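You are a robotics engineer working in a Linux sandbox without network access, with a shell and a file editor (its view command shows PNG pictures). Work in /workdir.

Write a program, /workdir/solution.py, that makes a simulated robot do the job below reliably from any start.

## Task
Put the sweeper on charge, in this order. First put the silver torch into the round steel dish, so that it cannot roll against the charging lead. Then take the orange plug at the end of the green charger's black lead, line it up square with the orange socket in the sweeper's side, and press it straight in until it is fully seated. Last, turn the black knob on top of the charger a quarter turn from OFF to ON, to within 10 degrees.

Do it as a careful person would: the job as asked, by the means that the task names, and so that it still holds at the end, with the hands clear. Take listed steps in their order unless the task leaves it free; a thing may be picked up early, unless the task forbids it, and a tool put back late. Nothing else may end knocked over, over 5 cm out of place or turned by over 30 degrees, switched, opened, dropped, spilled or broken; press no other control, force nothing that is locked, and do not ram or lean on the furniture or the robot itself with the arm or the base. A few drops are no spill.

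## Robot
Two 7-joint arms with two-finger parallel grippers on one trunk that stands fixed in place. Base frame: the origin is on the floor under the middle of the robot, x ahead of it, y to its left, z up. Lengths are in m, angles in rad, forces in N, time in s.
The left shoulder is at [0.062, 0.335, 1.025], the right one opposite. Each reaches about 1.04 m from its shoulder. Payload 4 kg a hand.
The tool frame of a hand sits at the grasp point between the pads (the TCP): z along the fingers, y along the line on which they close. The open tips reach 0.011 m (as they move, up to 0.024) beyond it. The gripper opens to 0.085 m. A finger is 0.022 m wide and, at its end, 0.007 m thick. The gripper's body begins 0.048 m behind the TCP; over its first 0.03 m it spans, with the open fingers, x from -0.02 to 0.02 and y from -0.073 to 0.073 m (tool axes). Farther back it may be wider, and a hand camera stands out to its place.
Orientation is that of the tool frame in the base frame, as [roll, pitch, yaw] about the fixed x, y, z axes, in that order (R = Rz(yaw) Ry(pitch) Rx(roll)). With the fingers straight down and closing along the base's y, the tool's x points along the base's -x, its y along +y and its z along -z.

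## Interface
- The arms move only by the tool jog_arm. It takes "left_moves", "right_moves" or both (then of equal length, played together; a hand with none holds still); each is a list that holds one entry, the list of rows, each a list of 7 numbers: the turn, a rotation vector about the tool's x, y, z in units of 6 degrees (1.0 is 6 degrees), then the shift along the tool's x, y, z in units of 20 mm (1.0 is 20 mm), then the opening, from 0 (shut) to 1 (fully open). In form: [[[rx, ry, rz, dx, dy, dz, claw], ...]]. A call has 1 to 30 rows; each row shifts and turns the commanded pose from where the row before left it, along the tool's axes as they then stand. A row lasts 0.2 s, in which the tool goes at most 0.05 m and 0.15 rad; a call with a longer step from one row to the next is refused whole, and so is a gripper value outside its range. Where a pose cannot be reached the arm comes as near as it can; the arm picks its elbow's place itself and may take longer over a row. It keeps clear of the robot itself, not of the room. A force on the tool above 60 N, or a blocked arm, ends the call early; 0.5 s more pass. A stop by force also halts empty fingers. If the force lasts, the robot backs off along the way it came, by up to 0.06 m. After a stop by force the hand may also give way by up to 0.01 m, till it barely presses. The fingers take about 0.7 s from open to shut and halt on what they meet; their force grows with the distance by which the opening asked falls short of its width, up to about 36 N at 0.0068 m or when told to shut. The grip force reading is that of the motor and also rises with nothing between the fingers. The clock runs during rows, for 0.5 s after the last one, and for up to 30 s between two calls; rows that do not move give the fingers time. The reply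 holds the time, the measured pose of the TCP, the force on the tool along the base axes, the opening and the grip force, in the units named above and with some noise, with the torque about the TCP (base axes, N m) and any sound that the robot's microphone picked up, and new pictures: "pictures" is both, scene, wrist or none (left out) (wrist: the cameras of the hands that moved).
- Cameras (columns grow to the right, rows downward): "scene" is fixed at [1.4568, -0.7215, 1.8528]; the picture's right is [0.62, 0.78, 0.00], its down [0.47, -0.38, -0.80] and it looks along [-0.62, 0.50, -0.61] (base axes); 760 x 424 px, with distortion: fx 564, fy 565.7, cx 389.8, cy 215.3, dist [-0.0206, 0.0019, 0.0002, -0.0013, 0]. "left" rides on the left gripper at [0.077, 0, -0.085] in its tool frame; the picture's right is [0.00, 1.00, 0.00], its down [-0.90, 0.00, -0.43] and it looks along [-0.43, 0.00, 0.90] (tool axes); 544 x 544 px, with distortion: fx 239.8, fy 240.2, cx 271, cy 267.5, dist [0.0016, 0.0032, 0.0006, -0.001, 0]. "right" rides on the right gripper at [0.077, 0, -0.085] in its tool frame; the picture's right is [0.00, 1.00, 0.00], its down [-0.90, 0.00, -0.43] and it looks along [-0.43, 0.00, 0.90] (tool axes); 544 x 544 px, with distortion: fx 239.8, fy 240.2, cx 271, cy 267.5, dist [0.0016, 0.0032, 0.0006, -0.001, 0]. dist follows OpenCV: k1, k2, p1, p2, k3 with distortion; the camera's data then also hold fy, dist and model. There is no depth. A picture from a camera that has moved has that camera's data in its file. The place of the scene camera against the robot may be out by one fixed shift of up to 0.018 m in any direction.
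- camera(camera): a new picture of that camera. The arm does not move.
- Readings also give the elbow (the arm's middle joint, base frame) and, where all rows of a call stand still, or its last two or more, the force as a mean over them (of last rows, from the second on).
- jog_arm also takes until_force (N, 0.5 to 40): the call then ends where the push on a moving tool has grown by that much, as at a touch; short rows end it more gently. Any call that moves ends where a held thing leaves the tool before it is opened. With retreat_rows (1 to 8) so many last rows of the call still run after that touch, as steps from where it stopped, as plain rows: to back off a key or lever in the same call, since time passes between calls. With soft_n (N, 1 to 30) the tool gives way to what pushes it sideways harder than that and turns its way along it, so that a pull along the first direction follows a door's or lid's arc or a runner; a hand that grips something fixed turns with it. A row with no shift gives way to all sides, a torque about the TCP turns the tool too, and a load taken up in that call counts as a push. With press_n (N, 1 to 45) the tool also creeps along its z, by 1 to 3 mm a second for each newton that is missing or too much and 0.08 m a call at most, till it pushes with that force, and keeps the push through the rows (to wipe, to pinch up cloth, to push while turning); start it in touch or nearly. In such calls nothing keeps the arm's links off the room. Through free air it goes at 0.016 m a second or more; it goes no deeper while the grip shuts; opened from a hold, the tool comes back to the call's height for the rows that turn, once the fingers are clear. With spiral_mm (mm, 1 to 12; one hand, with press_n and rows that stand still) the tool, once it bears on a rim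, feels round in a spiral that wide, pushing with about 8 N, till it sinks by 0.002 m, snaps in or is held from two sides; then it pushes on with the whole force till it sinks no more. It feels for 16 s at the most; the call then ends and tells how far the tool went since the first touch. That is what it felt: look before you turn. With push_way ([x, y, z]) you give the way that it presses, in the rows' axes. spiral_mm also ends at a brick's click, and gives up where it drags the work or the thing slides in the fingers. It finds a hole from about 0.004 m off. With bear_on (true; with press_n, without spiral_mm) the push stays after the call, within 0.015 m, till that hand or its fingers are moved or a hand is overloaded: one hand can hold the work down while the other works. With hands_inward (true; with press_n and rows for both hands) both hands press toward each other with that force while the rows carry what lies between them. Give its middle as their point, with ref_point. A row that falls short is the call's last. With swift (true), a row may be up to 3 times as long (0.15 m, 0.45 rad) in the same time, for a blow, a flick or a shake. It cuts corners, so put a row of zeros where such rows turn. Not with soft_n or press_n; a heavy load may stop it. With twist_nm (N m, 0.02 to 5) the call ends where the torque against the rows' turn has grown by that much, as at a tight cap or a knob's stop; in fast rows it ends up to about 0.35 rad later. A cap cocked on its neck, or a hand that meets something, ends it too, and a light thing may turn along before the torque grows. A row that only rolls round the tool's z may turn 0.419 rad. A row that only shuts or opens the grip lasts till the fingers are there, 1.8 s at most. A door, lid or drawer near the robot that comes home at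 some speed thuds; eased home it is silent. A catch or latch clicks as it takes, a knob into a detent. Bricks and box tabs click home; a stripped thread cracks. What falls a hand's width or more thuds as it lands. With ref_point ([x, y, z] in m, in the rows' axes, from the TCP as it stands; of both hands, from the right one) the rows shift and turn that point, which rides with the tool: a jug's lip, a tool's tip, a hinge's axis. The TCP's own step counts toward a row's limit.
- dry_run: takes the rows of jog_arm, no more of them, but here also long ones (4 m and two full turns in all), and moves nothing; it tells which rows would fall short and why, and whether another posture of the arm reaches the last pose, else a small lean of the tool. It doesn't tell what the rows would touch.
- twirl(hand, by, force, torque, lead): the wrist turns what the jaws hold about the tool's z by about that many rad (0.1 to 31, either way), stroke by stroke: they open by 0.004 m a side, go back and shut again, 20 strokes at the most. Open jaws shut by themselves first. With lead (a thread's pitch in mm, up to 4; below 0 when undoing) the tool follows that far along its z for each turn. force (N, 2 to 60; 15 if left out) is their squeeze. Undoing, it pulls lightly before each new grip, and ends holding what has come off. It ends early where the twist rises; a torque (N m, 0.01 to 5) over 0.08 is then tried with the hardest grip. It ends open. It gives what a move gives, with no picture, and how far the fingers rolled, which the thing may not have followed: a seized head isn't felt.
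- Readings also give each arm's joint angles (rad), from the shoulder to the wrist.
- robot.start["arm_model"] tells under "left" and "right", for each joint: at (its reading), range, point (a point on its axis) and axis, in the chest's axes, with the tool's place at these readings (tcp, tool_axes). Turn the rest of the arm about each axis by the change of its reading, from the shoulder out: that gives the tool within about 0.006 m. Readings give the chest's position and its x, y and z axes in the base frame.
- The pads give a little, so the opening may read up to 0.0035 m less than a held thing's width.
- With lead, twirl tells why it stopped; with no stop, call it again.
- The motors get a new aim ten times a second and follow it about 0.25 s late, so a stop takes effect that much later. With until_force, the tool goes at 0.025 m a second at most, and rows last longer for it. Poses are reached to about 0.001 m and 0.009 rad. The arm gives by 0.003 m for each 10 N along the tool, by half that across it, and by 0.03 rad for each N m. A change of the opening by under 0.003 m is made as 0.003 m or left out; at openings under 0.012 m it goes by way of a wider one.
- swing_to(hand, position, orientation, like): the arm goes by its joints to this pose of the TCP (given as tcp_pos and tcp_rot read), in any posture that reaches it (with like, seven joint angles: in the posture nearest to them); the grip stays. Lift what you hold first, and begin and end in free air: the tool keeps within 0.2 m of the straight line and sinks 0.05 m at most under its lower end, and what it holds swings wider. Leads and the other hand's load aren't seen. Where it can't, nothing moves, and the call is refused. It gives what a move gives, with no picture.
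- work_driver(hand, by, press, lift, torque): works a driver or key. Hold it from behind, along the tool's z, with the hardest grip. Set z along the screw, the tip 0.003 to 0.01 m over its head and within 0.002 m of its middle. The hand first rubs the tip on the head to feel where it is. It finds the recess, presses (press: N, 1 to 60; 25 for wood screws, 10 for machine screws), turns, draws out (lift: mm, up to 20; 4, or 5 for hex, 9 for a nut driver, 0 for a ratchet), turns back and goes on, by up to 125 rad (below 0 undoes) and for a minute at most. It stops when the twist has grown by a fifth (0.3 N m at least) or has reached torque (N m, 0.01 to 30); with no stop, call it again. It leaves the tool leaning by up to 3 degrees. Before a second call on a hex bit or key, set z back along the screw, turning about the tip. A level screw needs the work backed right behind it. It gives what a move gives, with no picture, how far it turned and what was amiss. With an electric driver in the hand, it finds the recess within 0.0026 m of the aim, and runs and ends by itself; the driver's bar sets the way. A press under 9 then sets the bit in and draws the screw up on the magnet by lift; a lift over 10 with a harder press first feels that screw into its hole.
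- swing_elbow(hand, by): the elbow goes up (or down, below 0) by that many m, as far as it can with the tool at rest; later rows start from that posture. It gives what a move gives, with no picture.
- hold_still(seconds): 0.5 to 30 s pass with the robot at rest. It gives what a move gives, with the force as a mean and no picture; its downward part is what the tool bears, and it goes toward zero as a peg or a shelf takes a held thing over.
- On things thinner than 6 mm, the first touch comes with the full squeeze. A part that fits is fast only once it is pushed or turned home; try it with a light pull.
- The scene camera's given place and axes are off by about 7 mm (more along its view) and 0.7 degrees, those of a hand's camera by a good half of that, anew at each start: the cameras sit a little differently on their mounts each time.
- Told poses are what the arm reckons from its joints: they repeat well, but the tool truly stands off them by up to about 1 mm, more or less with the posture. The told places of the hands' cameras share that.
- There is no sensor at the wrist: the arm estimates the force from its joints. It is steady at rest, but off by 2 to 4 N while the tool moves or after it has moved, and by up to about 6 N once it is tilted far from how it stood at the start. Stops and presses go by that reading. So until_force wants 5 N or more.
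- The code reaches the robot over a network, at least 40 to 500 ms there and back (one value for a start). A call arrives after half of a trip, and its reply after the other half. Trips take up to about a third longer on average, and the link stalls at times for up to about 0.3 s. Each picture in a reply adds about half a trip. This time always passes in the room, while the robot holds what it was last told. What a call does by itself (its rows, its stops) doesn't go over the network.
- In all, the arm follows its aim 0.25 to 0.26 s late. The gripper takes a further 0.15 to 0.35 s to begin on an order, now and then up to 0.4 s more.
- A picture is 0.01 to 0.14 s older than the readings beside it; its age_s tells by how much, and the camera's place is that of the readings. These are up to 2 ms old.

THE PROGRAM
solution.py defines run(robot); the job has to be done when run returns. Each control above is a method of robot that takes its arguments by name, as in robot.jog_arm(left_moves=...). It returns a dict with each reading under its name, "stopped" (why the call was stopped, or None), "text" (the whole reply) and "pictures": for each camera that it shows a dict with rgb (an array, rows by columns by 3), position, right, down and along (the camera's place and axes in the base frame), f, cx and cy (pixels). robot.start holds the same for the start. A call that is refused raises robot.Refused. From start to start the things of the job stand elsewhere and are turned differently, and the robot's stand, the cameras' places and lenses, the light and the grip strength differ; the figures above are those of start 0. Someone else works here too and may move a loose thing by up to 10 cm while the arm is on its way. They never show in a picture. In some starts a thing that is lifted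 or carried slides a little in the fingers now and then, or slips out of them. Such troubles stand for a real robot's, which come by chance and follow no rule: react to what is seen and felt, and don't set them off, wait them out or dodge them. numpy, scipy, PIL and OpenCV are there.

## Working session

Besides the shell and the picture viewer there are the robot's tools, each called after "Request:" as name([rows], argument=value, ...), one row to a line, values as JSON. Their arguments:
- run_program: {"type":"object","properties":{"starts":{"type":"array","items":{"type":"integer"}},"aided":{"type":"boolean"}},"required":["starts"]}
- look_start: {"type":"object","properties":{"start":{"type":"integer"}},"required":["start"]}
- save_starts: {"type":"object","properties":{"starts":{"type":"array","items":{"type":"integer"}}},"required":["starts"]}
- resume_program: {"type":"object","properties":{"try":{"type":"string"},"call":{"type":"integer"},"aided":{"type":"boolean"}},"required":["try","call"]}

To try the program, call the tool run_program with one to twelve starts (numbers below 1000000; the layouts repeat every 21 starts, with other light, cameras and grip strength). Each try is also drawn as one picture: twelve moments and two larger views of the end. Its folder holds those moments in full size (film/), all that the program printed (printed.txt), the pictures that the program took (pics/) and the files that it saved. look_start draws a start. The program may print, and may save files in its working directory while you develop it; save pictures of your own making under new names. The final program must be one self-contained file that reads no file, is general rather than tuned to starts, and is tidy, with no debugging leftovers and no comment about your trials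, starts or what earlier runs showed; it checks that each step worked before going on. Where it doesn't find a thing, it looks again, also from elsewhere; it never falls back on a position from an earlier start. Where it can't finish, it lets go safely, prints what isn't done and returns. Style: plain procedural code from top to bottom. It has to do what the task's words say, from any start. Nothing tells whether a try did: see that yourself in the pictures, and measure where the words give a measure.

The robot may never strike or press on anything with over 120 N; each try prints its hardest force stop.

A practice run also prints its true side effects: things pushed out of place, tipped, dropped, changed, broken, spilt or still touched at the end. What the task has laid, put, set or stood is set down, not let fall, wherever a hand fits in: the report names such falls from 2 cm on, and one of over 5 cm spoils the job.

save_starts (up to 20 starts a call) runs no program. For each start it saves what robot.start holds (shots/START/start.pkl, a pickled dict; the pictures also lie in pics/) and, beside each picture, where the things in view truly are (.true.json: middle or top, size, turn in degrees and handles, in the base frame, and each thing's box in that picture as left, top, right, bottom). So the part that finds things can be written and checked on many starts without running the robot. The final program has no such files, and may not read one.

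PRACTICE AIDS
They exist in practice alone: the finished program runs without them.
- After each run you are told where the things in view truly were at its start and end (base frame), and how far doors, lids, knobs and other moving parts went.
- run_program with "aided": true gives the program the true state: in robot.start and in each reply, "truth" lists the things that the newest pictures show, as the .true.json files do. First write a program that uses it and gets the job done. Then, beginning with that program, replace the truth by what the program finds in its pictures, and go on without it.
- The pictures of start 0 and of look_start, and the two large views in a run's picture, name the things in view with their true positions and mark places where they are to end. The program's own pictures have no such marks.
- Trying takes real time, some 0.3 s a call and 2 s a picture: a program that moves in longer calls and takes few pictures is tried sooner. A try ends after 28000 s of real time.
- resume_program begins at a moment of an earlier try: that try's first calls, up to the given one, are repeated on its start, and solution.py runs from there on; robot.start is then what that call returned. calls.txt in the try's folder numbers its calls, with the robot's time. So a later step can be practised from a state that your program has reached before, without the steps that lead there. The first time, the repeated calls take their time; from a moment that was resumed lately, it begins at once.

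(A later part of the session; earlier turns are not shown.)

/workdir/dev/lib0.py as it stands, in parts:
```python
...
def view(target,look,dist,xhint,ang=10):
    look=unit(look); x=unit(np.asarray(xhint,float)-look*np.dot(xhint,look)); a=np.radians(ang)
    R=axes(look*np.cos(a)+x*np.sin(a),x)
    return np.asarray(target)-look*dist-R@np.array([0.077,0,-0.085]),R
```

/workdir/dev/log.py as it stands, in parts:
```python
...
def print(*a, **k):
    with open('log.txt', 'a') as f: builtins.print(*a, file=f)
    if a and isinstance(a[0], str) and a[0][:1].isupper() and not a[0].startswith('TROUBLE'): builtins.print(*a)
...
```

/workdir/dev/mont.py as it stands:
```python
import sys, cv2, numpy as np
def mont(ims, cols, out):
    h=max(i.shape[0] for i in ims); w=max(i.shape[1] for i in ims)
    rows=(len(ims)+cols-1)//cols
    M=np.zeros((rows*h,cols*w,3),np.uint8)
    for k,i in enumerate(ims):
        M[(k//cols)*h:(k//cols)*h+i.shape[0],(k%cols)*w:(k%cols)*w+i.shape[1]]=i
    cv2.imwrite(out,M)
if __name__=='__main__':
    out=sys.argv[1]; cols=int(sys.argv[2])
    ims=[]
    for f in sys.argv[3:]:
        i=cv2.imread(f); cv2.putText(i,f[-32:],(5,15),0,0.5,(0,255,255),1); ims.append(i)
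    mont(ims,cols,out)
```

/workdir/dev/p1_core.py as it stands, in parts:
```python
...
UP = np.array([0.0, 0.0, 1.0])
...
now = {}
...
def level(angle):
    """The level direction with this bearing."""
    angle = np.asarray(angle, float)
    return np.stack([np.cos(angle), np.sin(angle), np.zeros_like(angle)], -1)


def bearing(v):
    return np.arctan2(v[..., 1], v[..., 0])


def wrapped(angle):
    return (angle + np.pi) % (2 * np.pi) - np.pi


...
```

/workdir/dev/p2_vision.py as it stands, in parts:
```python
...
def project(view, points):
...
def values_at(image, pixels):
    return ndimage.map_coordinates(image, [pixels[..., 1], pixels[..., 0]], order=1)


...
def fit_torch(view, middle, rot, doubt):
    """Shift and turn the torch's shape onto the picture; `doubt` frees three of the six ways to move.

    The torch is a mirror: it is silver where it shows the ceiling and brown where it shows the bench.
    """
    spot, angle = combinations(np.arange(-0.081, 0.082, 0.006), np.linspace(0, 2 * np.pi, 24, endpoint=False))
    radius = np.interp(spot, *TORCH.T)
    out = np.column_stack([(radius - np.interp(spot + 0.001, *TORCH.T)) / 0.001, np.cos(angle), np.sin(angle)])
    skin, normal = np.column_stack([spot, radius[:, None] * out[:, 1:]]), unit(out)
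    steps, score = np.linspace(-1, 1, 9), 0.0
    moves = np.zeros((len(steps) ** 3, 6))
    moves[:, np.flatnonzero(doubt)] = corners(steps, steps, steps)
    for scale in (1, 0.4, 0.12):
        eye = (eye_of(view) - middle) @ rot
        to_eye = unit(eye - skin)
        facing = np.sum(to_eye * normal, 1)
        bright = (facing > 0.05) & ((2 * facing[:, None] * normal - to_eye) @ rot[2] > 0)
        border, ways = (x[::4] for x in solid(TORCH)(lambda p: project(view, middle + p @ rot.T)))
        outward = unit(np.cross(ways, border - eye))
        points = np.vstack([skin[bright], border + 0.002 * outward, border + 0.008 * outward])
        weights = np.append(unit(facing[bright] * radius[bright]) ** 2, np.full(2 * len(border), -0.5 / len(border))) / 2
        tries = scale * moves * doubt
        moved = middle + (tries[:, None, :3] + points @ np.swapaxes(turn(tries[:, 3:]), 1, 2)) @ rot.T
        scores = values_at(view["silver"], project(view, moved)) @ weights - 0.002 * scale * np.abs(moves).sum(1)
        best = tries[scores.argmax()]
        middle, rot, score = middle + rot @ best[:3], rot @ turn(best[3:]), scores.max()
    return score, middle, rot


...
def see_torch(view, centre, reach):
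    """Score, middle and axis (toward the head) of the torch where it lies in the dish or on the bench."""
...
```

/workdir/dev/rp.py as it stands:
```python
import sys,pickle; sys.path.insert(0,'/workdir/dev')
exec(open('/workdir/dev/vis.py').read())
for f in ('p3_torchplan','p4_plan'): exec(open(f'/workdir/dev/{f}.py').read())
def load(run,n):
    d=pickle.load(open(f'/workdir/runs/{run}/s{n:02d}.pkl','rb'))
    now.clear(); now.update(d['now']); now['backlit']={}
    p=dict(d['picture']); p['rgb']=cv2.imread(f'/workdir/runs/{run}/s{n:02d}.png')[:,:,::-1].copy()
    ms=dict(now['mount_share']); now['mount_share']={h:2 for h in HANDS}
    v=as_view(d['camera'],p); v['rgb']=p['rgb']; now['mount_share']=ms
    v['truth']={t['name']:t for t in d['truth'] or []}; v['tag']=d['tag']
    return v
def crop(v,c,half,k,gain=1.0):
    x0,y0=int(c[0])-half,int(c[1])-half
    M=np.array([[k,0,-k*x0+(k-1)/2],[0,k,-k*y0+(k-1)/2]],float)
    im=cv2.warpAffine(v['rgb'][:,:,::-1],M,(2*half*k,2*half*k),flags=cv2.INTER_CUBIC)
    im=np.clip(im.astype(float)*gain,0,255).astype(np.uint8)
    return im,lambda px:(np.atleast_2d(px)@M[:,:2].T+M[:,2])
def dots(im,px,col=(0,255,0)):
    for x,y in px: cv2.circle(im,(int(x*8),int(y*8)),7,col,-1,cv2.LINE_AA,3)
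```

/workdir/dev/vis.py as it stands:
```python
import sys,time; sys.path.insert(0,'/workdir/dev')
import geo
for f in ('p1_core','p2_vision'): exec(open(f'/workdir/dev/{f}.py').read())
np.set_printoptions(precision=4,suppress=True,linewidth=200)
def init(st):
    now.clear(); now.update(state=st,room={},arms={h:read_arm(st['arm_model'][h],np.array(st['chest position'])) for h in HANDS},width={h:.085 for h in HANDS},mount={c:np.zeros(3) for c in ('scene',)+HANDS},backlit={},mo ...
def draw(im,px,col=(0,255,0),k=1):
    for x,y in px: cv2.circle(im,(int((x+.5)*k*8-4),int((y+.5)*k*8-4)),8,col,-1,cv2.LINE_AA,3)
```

```bash
cd /workdir; head -50 runs/016_start14/log.txt | cut -c1-260; echo; tail -62 runs/016_start18/log.txt | cut -c1-220
```

```text
       see charger scene 0.93 [ 0.432  -0.2143  1.    ] -45 err [  1.   -2.3 -10. ]
       see charger right 0.86 [ 0.43   -0.2132  1.    ] -45 err [ -1.   -1.2 -10. ]
       see charger left 0.94 [ 0.436  -0.2057  1.    ] -45 err [  5.    6.3 -10. ]
       see socket scene 0.87 [0.5685 0.3932 0.871 ] 0 err [ 9.7 -2.6 -0. ]
       see socket right 0.84 [0.5586 0.3949 0.8714] 0 err [-0.2 -0.9  0.4]
       see socket left 0.94 [0.561  0.4004 0.8709] 0 err [ 2.2  4.6 -0.1]
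       see dish scene 1.07 [0.9324 0.0038 0.942 ] 0 err [ 6.4 -3.2 21. ]
       see dish right -0.01 [ 0.8478 -0.0603  0.942 ] 0 err [-78.2 -67.3  21. ]
       see dish left 0.95 [0.9363 0.0122 0.942 ] 0 err [10.3  5.2 21. ]
       see torch scene 0.88 [ 0.906  -0.1388  0.919 ] 139 err [ 7.  -0.8 -3. ] yaw 0.6 tilt 0
       see torch right 0.43 [ 0.8675 -0.1023  0.919 ] 162 err [-31.5  35.7  -3. ] yaw 24.4 tilt 0
       see torch left 0.52 [0.8519 0.3301 0.919 ] -144 err [-47.1 468.1  -3. ] yaw 77.8 tilt 0
       see plug scene 0.77 [0.6926 0.1089 0.918 ] 50 err [ 3.6 -0.1  0. ] yaw 5.0 tilt 90
       see plug right -0.10 [0.4588 0.0137 0.918 ] 0 err [-230.2  -95.3    0. ] yaw -45.0 tilt 90
       see plug left 0.82 [0.6995 0.1134 0.918 ] 45 err [10.5  4.4  0. ] yaw 0.1 tilt 90
   8.6 snap 1 right look_at ('mount', array([-0.0003,  0.0021, -0.0038]), 0.94)
       see dish right 1.14 [0.9254 0.0074 0.942 ] 0 err [-0.6  0.4 21. ]
       see torch right 0.90 [ 0.8993 -0.1352  0.919 ] 138 err [ 0.3  2.8 -3. ] yaw 0.2 tilt 0
   8.6 plan {'hand': 'right', 'q': [0.51, 0.95, -0.01, 0.71, -2.38, -1.08, 1.53], 'ease': 0.38, 'score': -0.5, 'grip': [0.01, -0.84, 0.01, -1.0], 'skew': 0.0, 'roll': 0.3, 'lay_roll': 0.0, 'into_dish': True}
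  14.9   swing True right [ 0.26  0.82 -0.09  0.67 -0.86  0.19  1.61] [ 0.28  0.82 -0.01  0.67 -0.97  0.21  1.65]
  20.5 snap 2 right take
       see torch right 0.83 [ 0.904  -0.1389  0.919 ] 138 err [ 5.  -0.9 -3. ] yaw 0.2 tilt 0
  24.5 snap 3 right take
       see torch right 0.65 [ 0.913  -0.1489  0.919 ] 136 err [ 14.  -10.9  -3. ] yaw -1.6 tilt 0
  28.4 snap 4 right take
       see torch right 0.86 [ 0.9038 -0.1386  0.919 ] 138 err [ 4.8 -0.6 -3. ] yaw 0.2 tilt 0
  32.4 snap 5 right take
       see torch right 0.66 [ 0.9142 -0.1474  0.919 ] 137 err [15.2 -9.4 -3. ] yaw -0.6 tilt 0
  37.9 snap 6 right take
       see torch right 0.87 [ 0.904  -0.1395  0.919 ] 138 err [ 5.  -1.5 -3. ] yaw 0.2 tilt 0
  41.7 snap 7 right take
       see torch right 0.62 [ 0.9121 -0.1483  0.919 ] 136 err [ 13.1 -10.3  -3. ] yaw -1.5 tilt 0
  45.5 snap 8 right take
       see torch right 0.82 [ 0.9042 -0.1392  0.919 ] 138 err [ 5.2 -1.2 -3. ] yaw 0.2 tilt 0
  49.6 snap 9 right take
       see torch right 0.64 [ 0.9129 -0.1464  0.919 ] 137 err [13.9 -8.4 -3. ] yaw -0.6 tilt 0
  53.7 take TROUBLE the torch could not be taken
Trying again, since the torch could not be taken.
  58.5   jog right 6 {'until_force': 15} [ 0.7948 -0.0892  1.0965] F [-0.1 -0.2  0.4] w 0.0853 None []
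  61.0 snap 10 right look_at ('mount', array([-0.0003,  0.0021, -0.0038]), 0.94)
       see dish right 1.09 [0.9281 0.0027 0.942 ] 0 err [ 2.1 -4.3 21. ]
       see torch right 0.86 [ 0.9031 -0.1397  0.919 ] 139 err [ 4.1 -1.7 -3. ] yaw 0.6 tilt 0
  61.0 plan {'hand': 'right', 'q': [0.5, 0.95, -0.02, 0.71, -2.37, -1.07, 1.53], 'ease': 0.38, 'score': -0.42, 'grip': [0.01, -0.84, 0.01, -1.0], 'skew': 0.0, 'roll': 0.3, 'lay_roll': 0.0, 'into_dish': True}
  66.0 snap 11 right take
       see torch right 0.84 [ 0.9033 -0.1383  0.919 ] 138 err [ 4.3 -0.3 -3. ] yaw 0.2 tilt 0
  70.1 snap 12 right take
       see torch right 0.63 [ 0.9133 -0.1463  0.919 ] 138 err [14.3 -8.3 -3. ] yaw -0.2 tilt 0
  74.0 snap 13 right take
       see torch right 0.85 [ 0.9034 -0.1387  0.919 ] 138 err [ 4.4 -0.7 -3. ] yaw 0.2 tilt 0
  78.1 snap 14 right take

       held [ 0.0022 -0.0003  0.0204] lean 42.0 y 0.003 tilt 89.7 ('true tilt', 90, 'err', array([ 0.4,  0. , -2.2]))
  85.4 snap 11 left plug_in
       held [0.0029 0.0003 0.0206] lean 42.5 y 0.012 tilt 71.5 ('true tilt', 72, 'err', array([ 0.5,  1.6, -0.7]))
  91.1 snap 12 left plug_in
       held [0.0026 0.0009 0.0201] lean 42.5 y 0.011 tilt 0.6 ('true tilt', 1, 'err', array([-1.2,  0.7,  0.5]))
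  95.7 snap 13 left line_up
       held [0.0025 0.0011 0.0207] lean 43.0 y 0.015 tilt 0.5 ('true tilt', 1, 'err', array([-2.1,  0.2, -0.1]))
       socket [0.1624 0.676  0.8721] 0.97 err [-2.6  1.   1.1]
  96.8 snap 14 left line_up
       held [0.0023 0.0009 0.0208] lean 42.9 y 0.013 tilt 0.2 ('true tilt', 1, 'err', array([-2.7,  0.7,  0.6]))
       socket [0.1625 0.676  0.8721] 0.98 err [-2.5  1.   1.1]
  98.0 snap 15 left line_up
       held [0.0026 0.0014 0.0204] lean 42.1 y 0.017 tilt 0.8 ('true tilt', 1, 'err', array([-1.5, -0.1,  0.7]))
       socket [0.1624 0.6761 0.872 ] 0.96 err [-2.6  1.1  1. ]
 102.9   jog left 14 {'until_force': 5} [0.1733 0.6678 0.9306] F [ 2.9 -1.7 -1.9] w 0.0367 stopped in row 8 (left hand): the force on the tool changed by as much as was asked; the commanded pose now li []
 102.9 enter_socket False nose [ 0.5  0.1 -2. ] [ 2.9 -1.7 -1.9]
 104.9 snap 16 left line_up
       held [0.0028 0.0009 0.0202] lean 42.8 y 0.012 tilt 1.1 ('true tilt', 1, 'err', array([-1.9,  0.9, -0. ]))
       socket [0.1626 0.6761 0.8719] 0.90 err [-2.4  1.1  0.9]
 111.8   jog left 14 {'until_force': 5} [0.1733 0.6673 0.9227] F [ 1.2 -0.6 -1.6] w 0.0367 None []
 111.8 enter_socket True nose [ 0.6 -0.2 -9.9] [ 1.2 -0.6 -1.6]
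 115.7   jog left 21 {'until_force': 20} [0.1731 0.6669 0.9074] F [ 1.2 -3.1  0.6] w 0.0367 stopped in row 16 (left hand): the force on the tool changed by as much as was asked; the commanded pose now l ['heard: snap']
 115.7 press_home None nose [  0.4  -0.6 -25.2] [ 1.2 -3.1  0.6]
 119.0 snap 17 left seat_plug
       seated 0.0253 {'centre': [0.165, 0.675, 0.891], 'yaw': -137.0, 'tilt': 0, 'foot_top_z': [0.846, 0.937], '_n': 17}
 119.0 DONE plug_in 
 119.0 plan {'hand': 'left', 'q': [0.37, 0.36, 0.01, 1.28, -0.0, 1.49, -0.35], 'ease': 0.73, 'score': 0.63, 'flip': 3.14}
 125.1 swing TROUBLE the left arm was stopped (stopped (left hand): the arm was blocked; the commanded pose is now the measured one)
 125.1 swing TROUBLE the left arm was stopped (stopped (left hand): the arm was blocked; the commanded pose is now the measured one)
 125.1 swing TROUBLE the left arm was stopped (stopped (left hand): the arm was blocked; the commanded pose is now the measured one)
Trying again, since the left arm was stopped (stopped (left hand): the arm was blocked; the commanded pose is now the measured one).
 130.0   jog left 6 {'until_force': 15} [0.5801 0.3818 1.08  ] F [-14.6  -4.2 -18.9] w 0.0857 None []
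 130.0 plan {'hand': 'left', 'q': [0.36, 0.36, -0.01, 1.28, 0.0, 1.49, -0.36], 'ease': 0.73, 'score': 0.64, 'flip': 3.14}
 131.6 swing TROUBLE the left arm was stopped (stopped (left hand): the arm was blocked; the commanded pose is now the measured one)
 131.6 swing TROUBLE the left arm was stopped (stopped (left hand): the arm was blocked; the commanded pose is now the measured one)
 131.6 swing TROUBLE the left arm was stopped (stopped (left hand): the arm was blocked; the commanded pose is now the measured one)
Trying again, since the left arm was stopped (stopped (left hand): the arm was blocked; the commanded pose is now the measured one).
 136.1   jog left 6 {'until_force': 15} [0.5543 0.34   1.0983] F [ -8.6   3.1 -11.5] w 0.0853 stopped in row 5 (left hand): the force on the tool changed by as much as was asked; the commanded pose now li []
 136.1 plan {'hand': 'left', 'q': [0.41, 0.36, 0.06, 1.29, -0.02, 1.49, -0.34], 'ease': 0.73, 'score': 0.63, 'flip': 3.14}
 137.8 swing TROUBLE the left arm was stopped (stopped (left hand): the arm was blocked; the commanded pose is now the measured one)
 137.8 swing TROUBLE the left arm was stopped (stopped (left hand): the arm was blocked; the commanded pose is now the measured one)
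 137.8 swing TROUBLE the left arm was stopped (stopped (left hand): the arm was blocked; the commanded pose is now the measured one)
Trying again, since the left arm was stopped (stopped (left hand): the arm was blocked; the commanded pose is now the measured one).
 142.8   jog left 6 {'until_force': 15} [0.5183 0.2935 1.1164] F [ -4.5   4.  -14.7] w 0.0853 stopped in row 6 (left hand): the force on the tool changed by as much as was asked; the commanded pose now li []
 142.8 plan {'hand': 'left', 'q': [0.3, 0.37, -0.1, 1.28, 0.04, 1.49, -0.39], 'ease': 0.73, 'score': 0.62, 'flip': 3.14}
 144.6 swing TROUBLE the left arm was stopped (stopped (left hand): the arm was blocked; the commanded pose is now the measured one)
 144.6 swing TROUBLE the left arm was stopped (stopped (left hand): the arm was blocked; the commanded pose is now the measured one)
 144.6 swing TROUBLE the left arm was stopped (stopped (left hand): the arm was blocked; the commanded pose is now the measured one)
Trying again, since the left arm was stopped (stopped (left hand): the arm was blocked; the commanded pose is now the measured one).
 147.5   jog left 6 {'until_force': 15} [0.5228 0.2847 1.1113] F [ -4.8   5.  -12.7] w 0.0853 stopped in row 2 (left hand): the force on the tool changed by as much as was asked; the commanded pose now li []
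 147.5 plan {'hand': 'left', 'q': [0.37, 0.36, 0.01, 1.28, -0.0, 1.49, -0.35], 'ease': 0.73, 'score': 0.63, 'flip': 3.14}
 149.3 swing TROUBLE the left arm was stopped (stopped (left hand): the arm was blocked; the commanded pose is now the measured one)
 149.3 swing TROUBLE the left arm was stopped (stopped (left hand): the arm was blocked; the commanded pose is now the measured one)
 149.3 swing TROUBLE the left arm was stopped (stopped (left hand): the arm was blocked; the commanded pose is now the measured one)
Trying again, since the left arm was stopped (stopped (left hand): the arm was blocked; the commanded pose is now the measured one).
 152.2   jog left 6 {'until_force': 15} [0.525  0.2773 1.1054] F [ -6.1   4.8 -11.7] w 0.0853 stopped in row 3 (left hand): the force on the tool changed by as much as was asked; the commanded pose now li []
 152.2 switch_on TROUBLE the knob does not point to ON
Not done: knob to ON, since the knob does not point to ON.
 153.9 swing TROUBLE the left arm was stopped (stopped (left hand): the arm was blocked; the commanded pose is now the measured one)
 153.9 swing TROUBLE the left arm was stopped (stopped (left hand): the arm was blocked; the commanded pose is now the measured one)
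 153.9 swing TROUBLE the left arm was stopped (stopped (left hand): the arm was blocked; the commanded pose is now the measured one)
The left arm stays where it is, since the left arm was stopped (stopped (left hand): the arm was blocked; the commanded pose is now the measured one).
```

View /workdir/runs/016_start18/film.png

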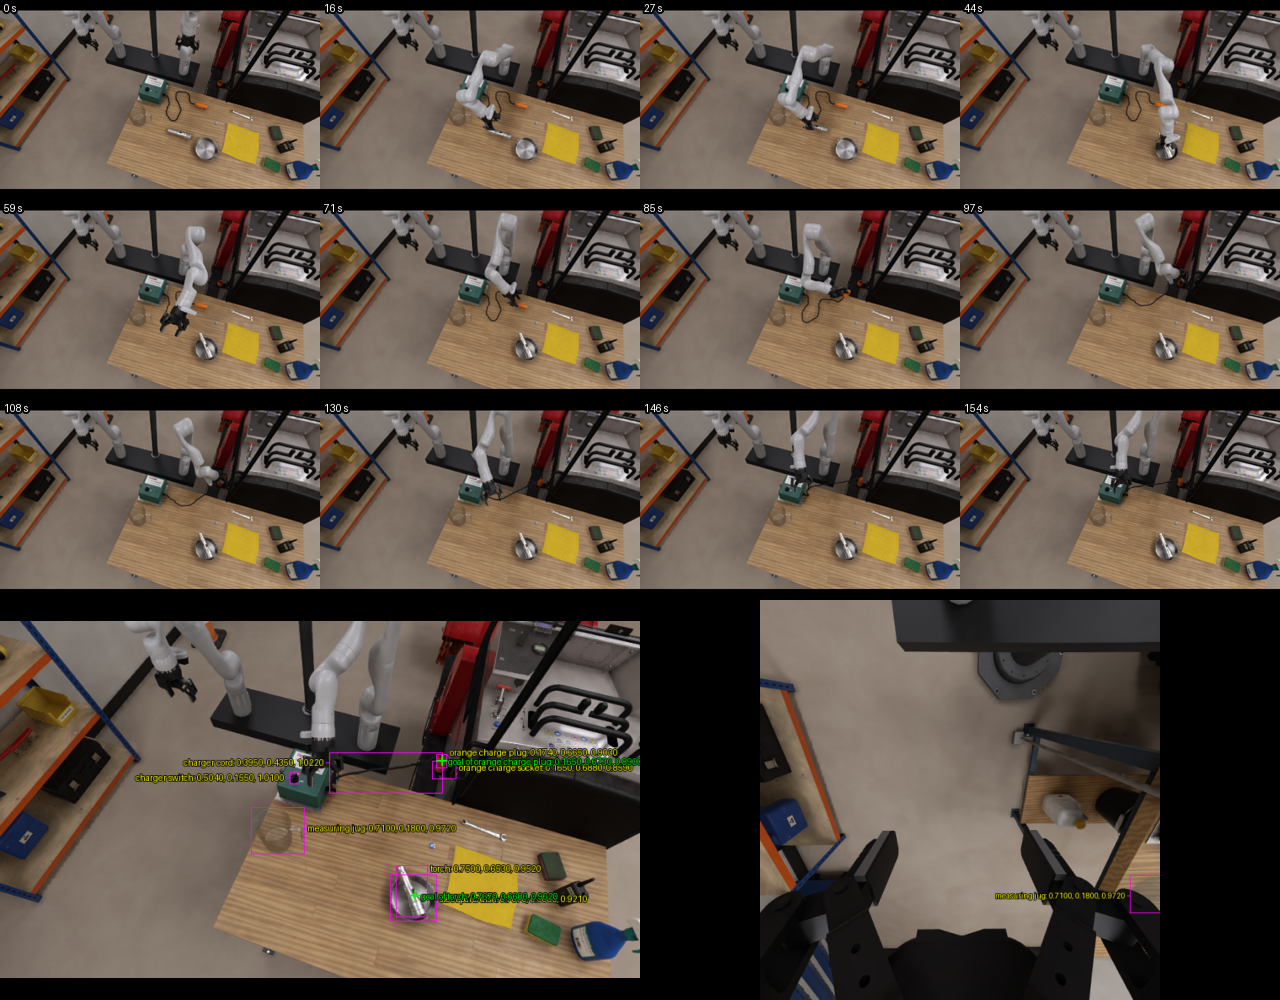

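```bash
cd /workdir; ls runs/016_start18/film; python3 - <<'E'
import cv2,glob,numpy as np
fs=sorted(glob.glob('/workdir/runs/016_start18/film/*'))
ims=[cv2.imread(f) for f in fs if f.endswith(('png','jpg'))]
print([i.shape for i in ims])
sel=[cv2.resize(i[20:260,300:620],None,fx=2,fy=2,interpolation=cv2.INTER_CUBIC) for i in ims[6:12]]
cv2.imwrite('dev/m1.png',np.vstack([np.hstack(sel[:3]),np.hstack(sel[3:])]))
E
python3 dev/mont.py dev/m2.png 3 runs/016_start18/s1[0-3].png runs/016_start18/s1[67].png
```

```text
00_0s.png
01_16s.png
02_27s.png
03_44s.png
04_59s.png
05_71s.png
06_85s.png
07_97s.png
08_108s.png
09_130s.png
10_146s.png
11_154s.png
[(400, 640, 3), (400, 640, 3), (400, 640, 3), (400, 640, 3), (400, 640, 3), (400, 640, 3), (400, 640, 3), (400, 640, 3), (400, 640, 3), (400, 640, 3), (400, 640, 3), (400, 640, 3)]
```

View /workdir/dev/m1.png

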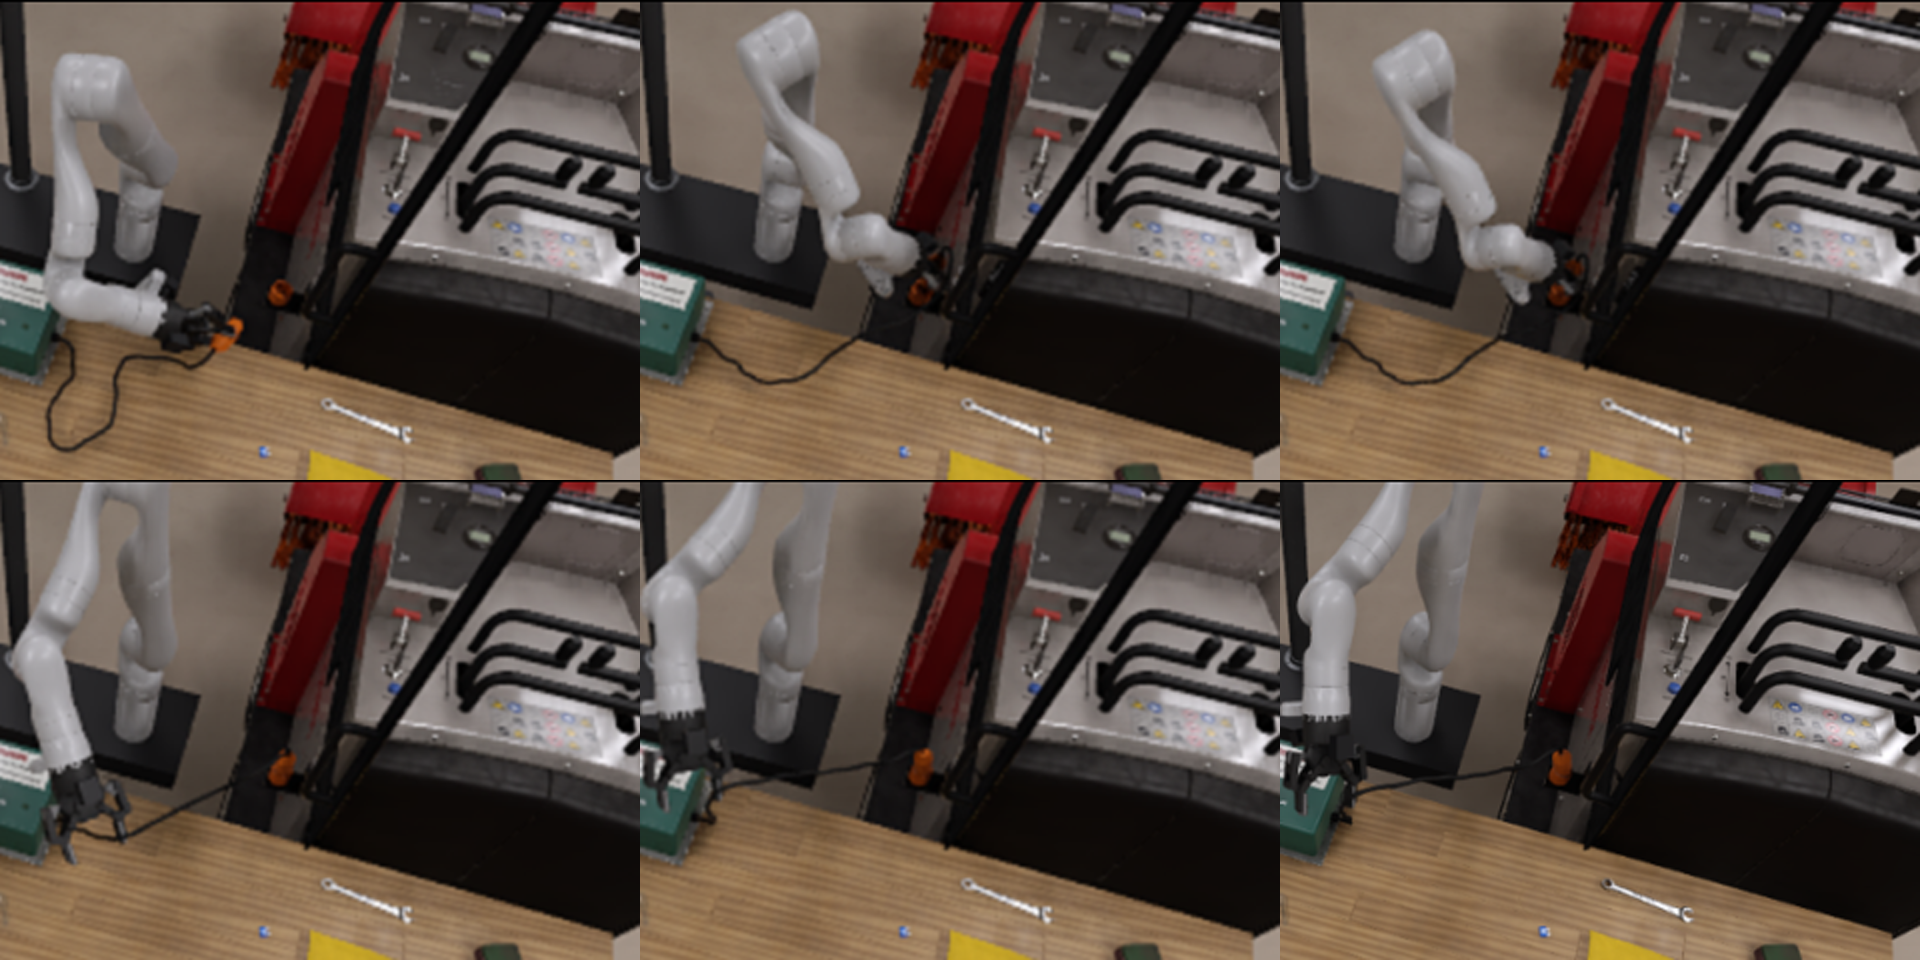

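View /workdir/dev/m2.png

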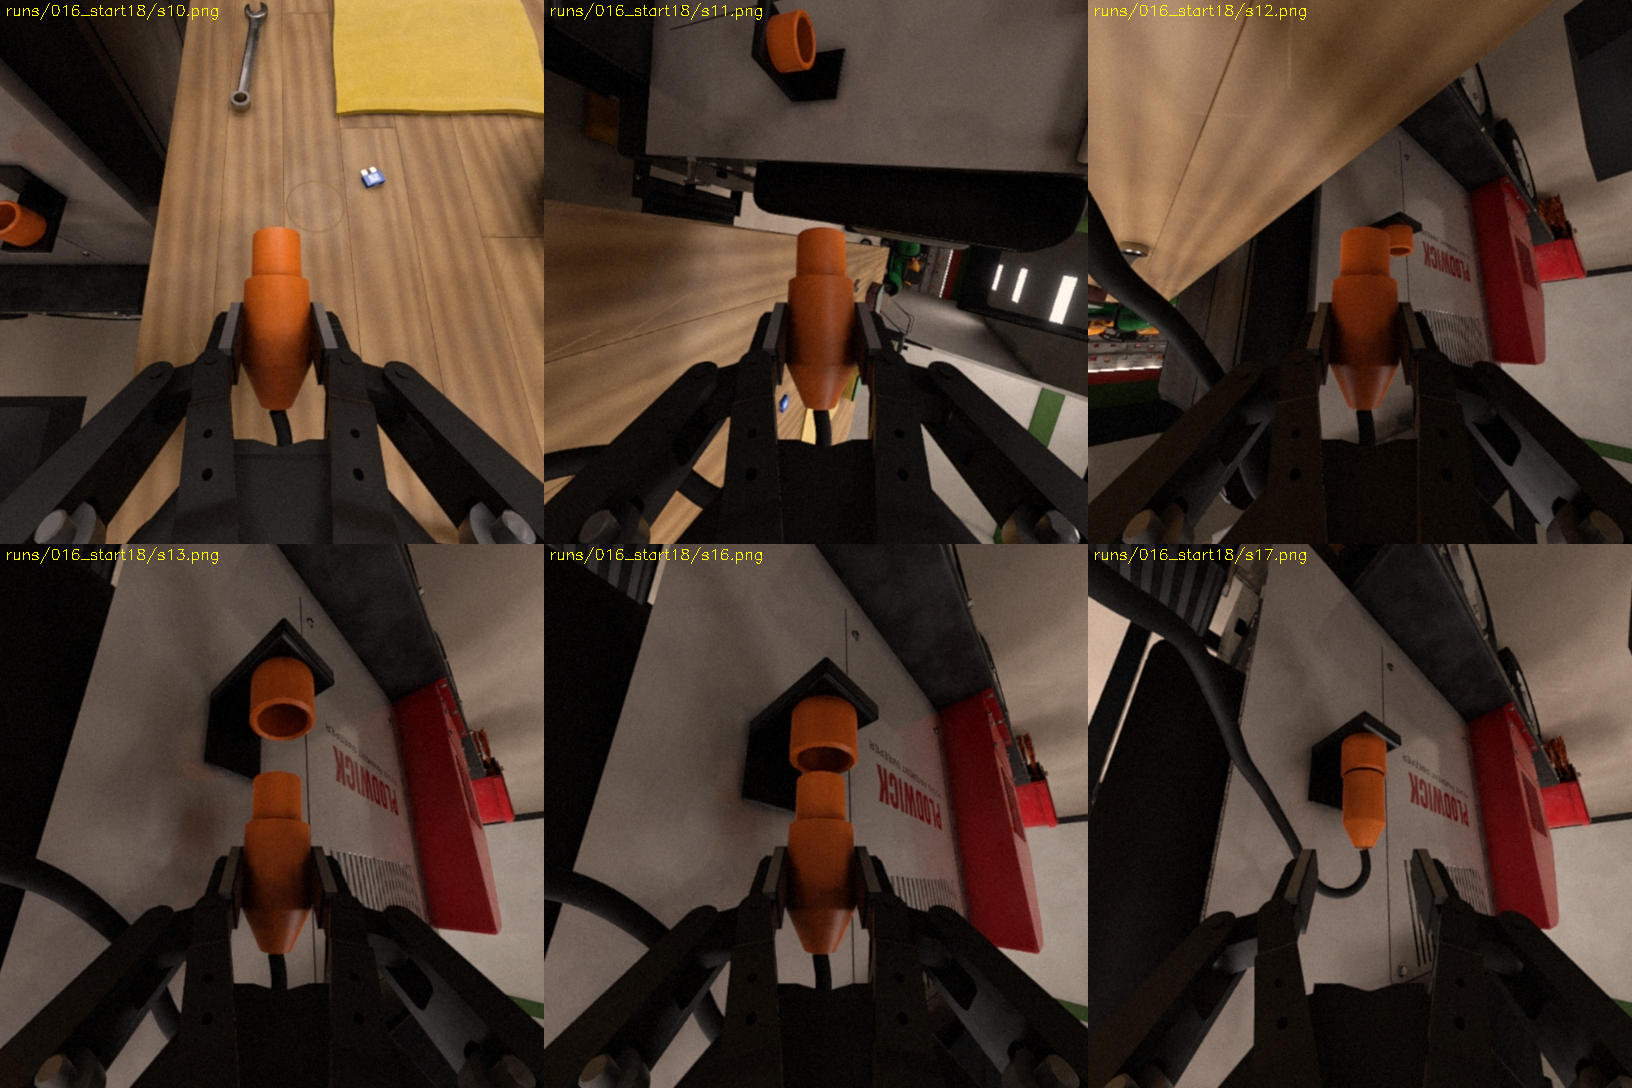

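```bash
cd /workdir/dev; cat > /tmp/t3.py <<'E'
exec(open('/workdir/dev/rp.py').read())
import glob
for run in sorted(glob.glob('/workdir/runs/01[356]_*')):
    run=run.split('/')[-1]; out=[]
    for f in sorted(glob.glob(f'/workdir/runs/{run}/s*.pkl'))[:9]:
        n=int(f[-6:-4]); d=pickle.load(open(f,'rb'))
        if d['tag'] not in('look_at','take'): continue
        t={t['name']:t for t in d['truth']}.get('torch')
        if not t or t['centre'][2]>0.94 or d['camera']=='scene': continue
        v=load(run,n)
        sh,m,a=see_torch(v,now['torch'][0],0.13); ax=level(np.radians(t['yaw'])); e=1000*(m-t['centre'])
        out.append('%.2f %3.0f %2.0f %2.0f'%(sh,e@ax,e@np.cross(UP,ax),np.degrees(wrapped(bearing(a)-bearing(ax)))))
    print(run[4:].ljust(8),' | '.join(out))
E
python3 /tmp/t3.py > /tmp/before.txt; python3 - <<'E'
s=open('/workdir/dev/p2_vision.py').read()
s=s.replace('''        scores = values_at(view["silver"], project(view, moved)) @ weights - 0.002 * scale * np.abs(moves).sum(1)
''','''        pixels = project(view, moved)
        scores = values_at(view["silver"], pixels) @ weights - 0.002 * scale * np.abs(moves).sum(1)
        scores += 0.6 * (1 - values_at(view["clear"], pixels)) @ np.abs(weights)
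''').replace('''    The torch is a mirror: it is silver where it shows the ceiling and brown where it shows the bench.
''','''    The torch is a mirror: it is silver where it shows the ceiling and brown where it shows the bench.
    Hidden parts count as a middling match.
''')
open('/workdir/dev/p2_vision.py','w').write(s)
E
python3 /tmp/t3.py > /tmp/after.txt; paste -d'\n' /tmp/before.txt /tmp/after.txt
```

```text
start2   0.96  -4 -1  1 | 0.97  -4 -1  1 | 0.96  -3 -1  0
start2   0.96  -4 -1  1 | 0.97  -4 -1  1 | 0.96  -3 -1  0
start3   0.89  -4 -3 -0 | 0.96  -1 -1 -0 | 0.95  -0 -1  0 | 0.91  -1  2 -2 | 0.93  -1  1 -2 | 0.92  -2  1 -2 | 0.85  -2  1 -2 | 0.95  -1  1 -2 | 0.92   4  0 -2
start3   0.89  -4 -3 -0 | 0.96  -1 -1 -0 | 0.95  -0 -1  0 | 0.91  -1  2 -2 | 0.93  -1  1 -2 | 0.92  -2  1 -2 | 0.85  -2  1 -2 | 0.95  -1  1 -2 | 0.92   4 -0 -1
start4   0.87  -1 -3  0 | 0.85  -1 -1  2 | 0.81  -1 -0  1 | 0.84  -2  1 -2 | 0.93  -2  1 -2 | 0.89  -3  2 -2 | 0.82   6  2 -3
start4   0.87  -1 -3  0 | 0.85  -1 -1  2 | 0.83  -1 -0  1 | 0.85  -2  2 -3 | 0.93  -2  1 -2 | 0.90  -3  2 -2 | 0.87   1  2 -2
start5   0.85  -4 -1  1 | 0.95  -5  0  0 | 0.81  -5  0 -1 | 0.95  -5 -1  0 | 0.93  -4 -1  1 | 0.90  -4 -2  1
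start5   0.85  -4 -1  1 | 0.95  -5  0  0 | 0.87  -5  1 -0 | 0.95  -5 -1  0 | 0.93  -4 -1  1 | 0.91  -5 -2  1
start6   0.51  67 -1 178 | 0.94  -3 -3  2 | 0.91  -3 -2  1
start6   0.51  67 -1 178 | 0.94  -3 -3  2 | 0.92  -3 -2  1
start7   0.78  -4  1  1 | 0.84  -3 -3 -0 | 0.77  -2 -4  1 | 0.91  -2 -3  0 | 0.85  -3  0  0 | 0.85  -2 -3  1
start7   0.78  -4  1  1 | 0.84  -3 -3 -0 | 0.80  -2 -4  1 | 0.91  -2 -3  0 | 0.85  -3  0  0 | 0.85  -2 -3  1
start10  0.94   2 -0  0 | 0.96  -2 -2  1 | 0.85  -3 -3  1
start10  0.94   2 -0  0 | 0.96  -2 -2  1 | 0.85  -3 -3  1
start11  0.87  -2 -0  1 | 0.96  -2  0  1 | 0.92  -2  1  0 | 0.96  -2  1  0 | 0.93  -2  0  1 | 0.93  -3  0  1
start11  0.92  -3 -0  1 | 0.96  -2  0  1 | 0.95  -2  1  0 | 0.96  -2  1  0 | 0.93  -2  0  1 | 0.93  -3  0  1
start12  0.93  -2 -1  0 | 0.92  -2 -1  1 | 0.82 -11  2 -1 | 0.97  -4 -1  0 | 0.83 -15  2 -1 | 0.94  -2 -1  0 | 0.85 -11  2 -1 | 0.97  -2 -1  1 | 0.84 -11  0  2
start12  0.93  -2 -1  0 | 0.92  -2 -1  1 | 0.87   1 -1  0 | 0.97  -4 -1  0 | 0.89   2 -1  0 | 0.94  -2 -1  0 | 0.90   1 -1  0 | 0.97  -2 -1  1 | 0.90   1 -1  0
start13  0.92  -1 -5  1 | 0.88  -5  3  1 | 0.83  -4 -2  0
start13  0.92  -1 -5  1 | 0.88  -5  3  1 | 0.83  -4 -2  0
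start8   0.84  -2 -3  2 | 0.92  -4 -2  1 | 0.69  -5 -4  0
start8   0.84  -2 -3  2 | 0.92  -4 -2  1 | 0.80   1 -4  0
start9   0.80  -2 -6  1 | 0.96  -4 -0  1 | 0.94  -2 -1  1 | 0.95  -5 -1  1 | 0.92  -9 -1  2 | 0.88   2 -1  2
start9   0.80  -2 -6  1 | 0.96  -4 -0  1 | 0.95  -5 -1  1 | 0.95  -5 -1  1 | 0.92  -9 -1  2 | 0.90  -5 -1  1
start14  0.90   2 -2  0 | 0.83  -4 -3  0 | 0.65 -18 -1 -2 | 0.86  -4 -3  0 | 0.66 -18 -3 -1 | 0.87  -5 -2  0 | 0.62 -17 -1 -2 | 0.82  -5 -3  0 | 0.64 -16 -3 -1
start14  0.90   2 -2  0 | 0.83  -4 -3  0 | 0.75   0 -3 -1 | 0.86  -4 -3  0 | 0.76  -0 -3 -1 | 0.87  -5 -2  0 | 0.73  -3 -3 -0 | 0.82  -5 -3  0 | 0.73  -4 -3 -1
start15  0.68   3 -7  1 | 0.87  -3  1  1 | 0.82  -3  1 -0
start15  0.76   0 -6  1 | 0.87  -3  1  1 | 0.82  -3  1 -0
start16  0.88   0  1  1 | 0.94  -2 -3  1 | 0.79  -3 -5 -1 | 0.88   2 -1 -2 | 0.85  -3 -1 -2 | 0.76  -4 -1 -4
start16  0.88   0  1  1 | 0.94  -2 -3  1 | 0.86   3 -3  1 | 0.88   2 -1 -2 | 0.85  -3 -1 -2 | 0.82   2  0 -2
start17  0.93  -4 -0 -1 | 0.92  -4 -3 -0 | 0.94  -4 -2 -0
start17  0.93  -4 -0 -1 | 0.92  -4 -3 -0 | 0.94  -4 -2 -0
start18  0.92   0 -3  1 | 0.93  -4 -2  0 | 0.54  -3 -1 -0 | 0.93  -3 -0  0 | 0.89  -4 -1  1
start18  0.92   0 -3  1 | 0.93  -4 -2  0 | 0.79  -4 -1 -1 | 0.93  -3 -0  0 | 0.92  -3 -0  1
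start19  0.87  -3  1 -0 | 0.89  -1  1 -1 | 0.75   0  2 -1 | 0.96  -2 -2  2 | 0.95   7 -1  1 | 0.95   7 -1  2
start19  0.87  -3  1 -0 | 0.89  -1  1 -1 | 0.83  -1  1 -1 | 0.96  -2 -2  2 | 0.95   7 -1  1 | 0.95   7 -1  2
start20  0.91  -2  4  1 | 0.93  -4 -5  0 | 0.90  -4 -2  0
start20  0.91  -2  4  1 | 0.93  -4 -5  0 | 0.90  -4 -2  0
start21  0.92  -3 -3 -0 | 0.98   7 -2  0 | 0.94   3 -0 -1
start21  0.92  -3 -3 -0 | 0.98   7 -2  0 | 0.94   3 -0 -1
start22  0.91  -5 -1 -0 | 0.94   2 -3 -0 | 0.91   3  0  0 | 0.89  -1  0 -2 | 0.93  -1  1 -2 | 0.95  -2  2 -2
start22  0.91  -5 -1 -0 | 0.94   2 -3 -0 | 0.91   3  0  0 | 0.89  -1  0 -2 | 0.93  -1  1 -2 | 0.95  -2  2 -2
```

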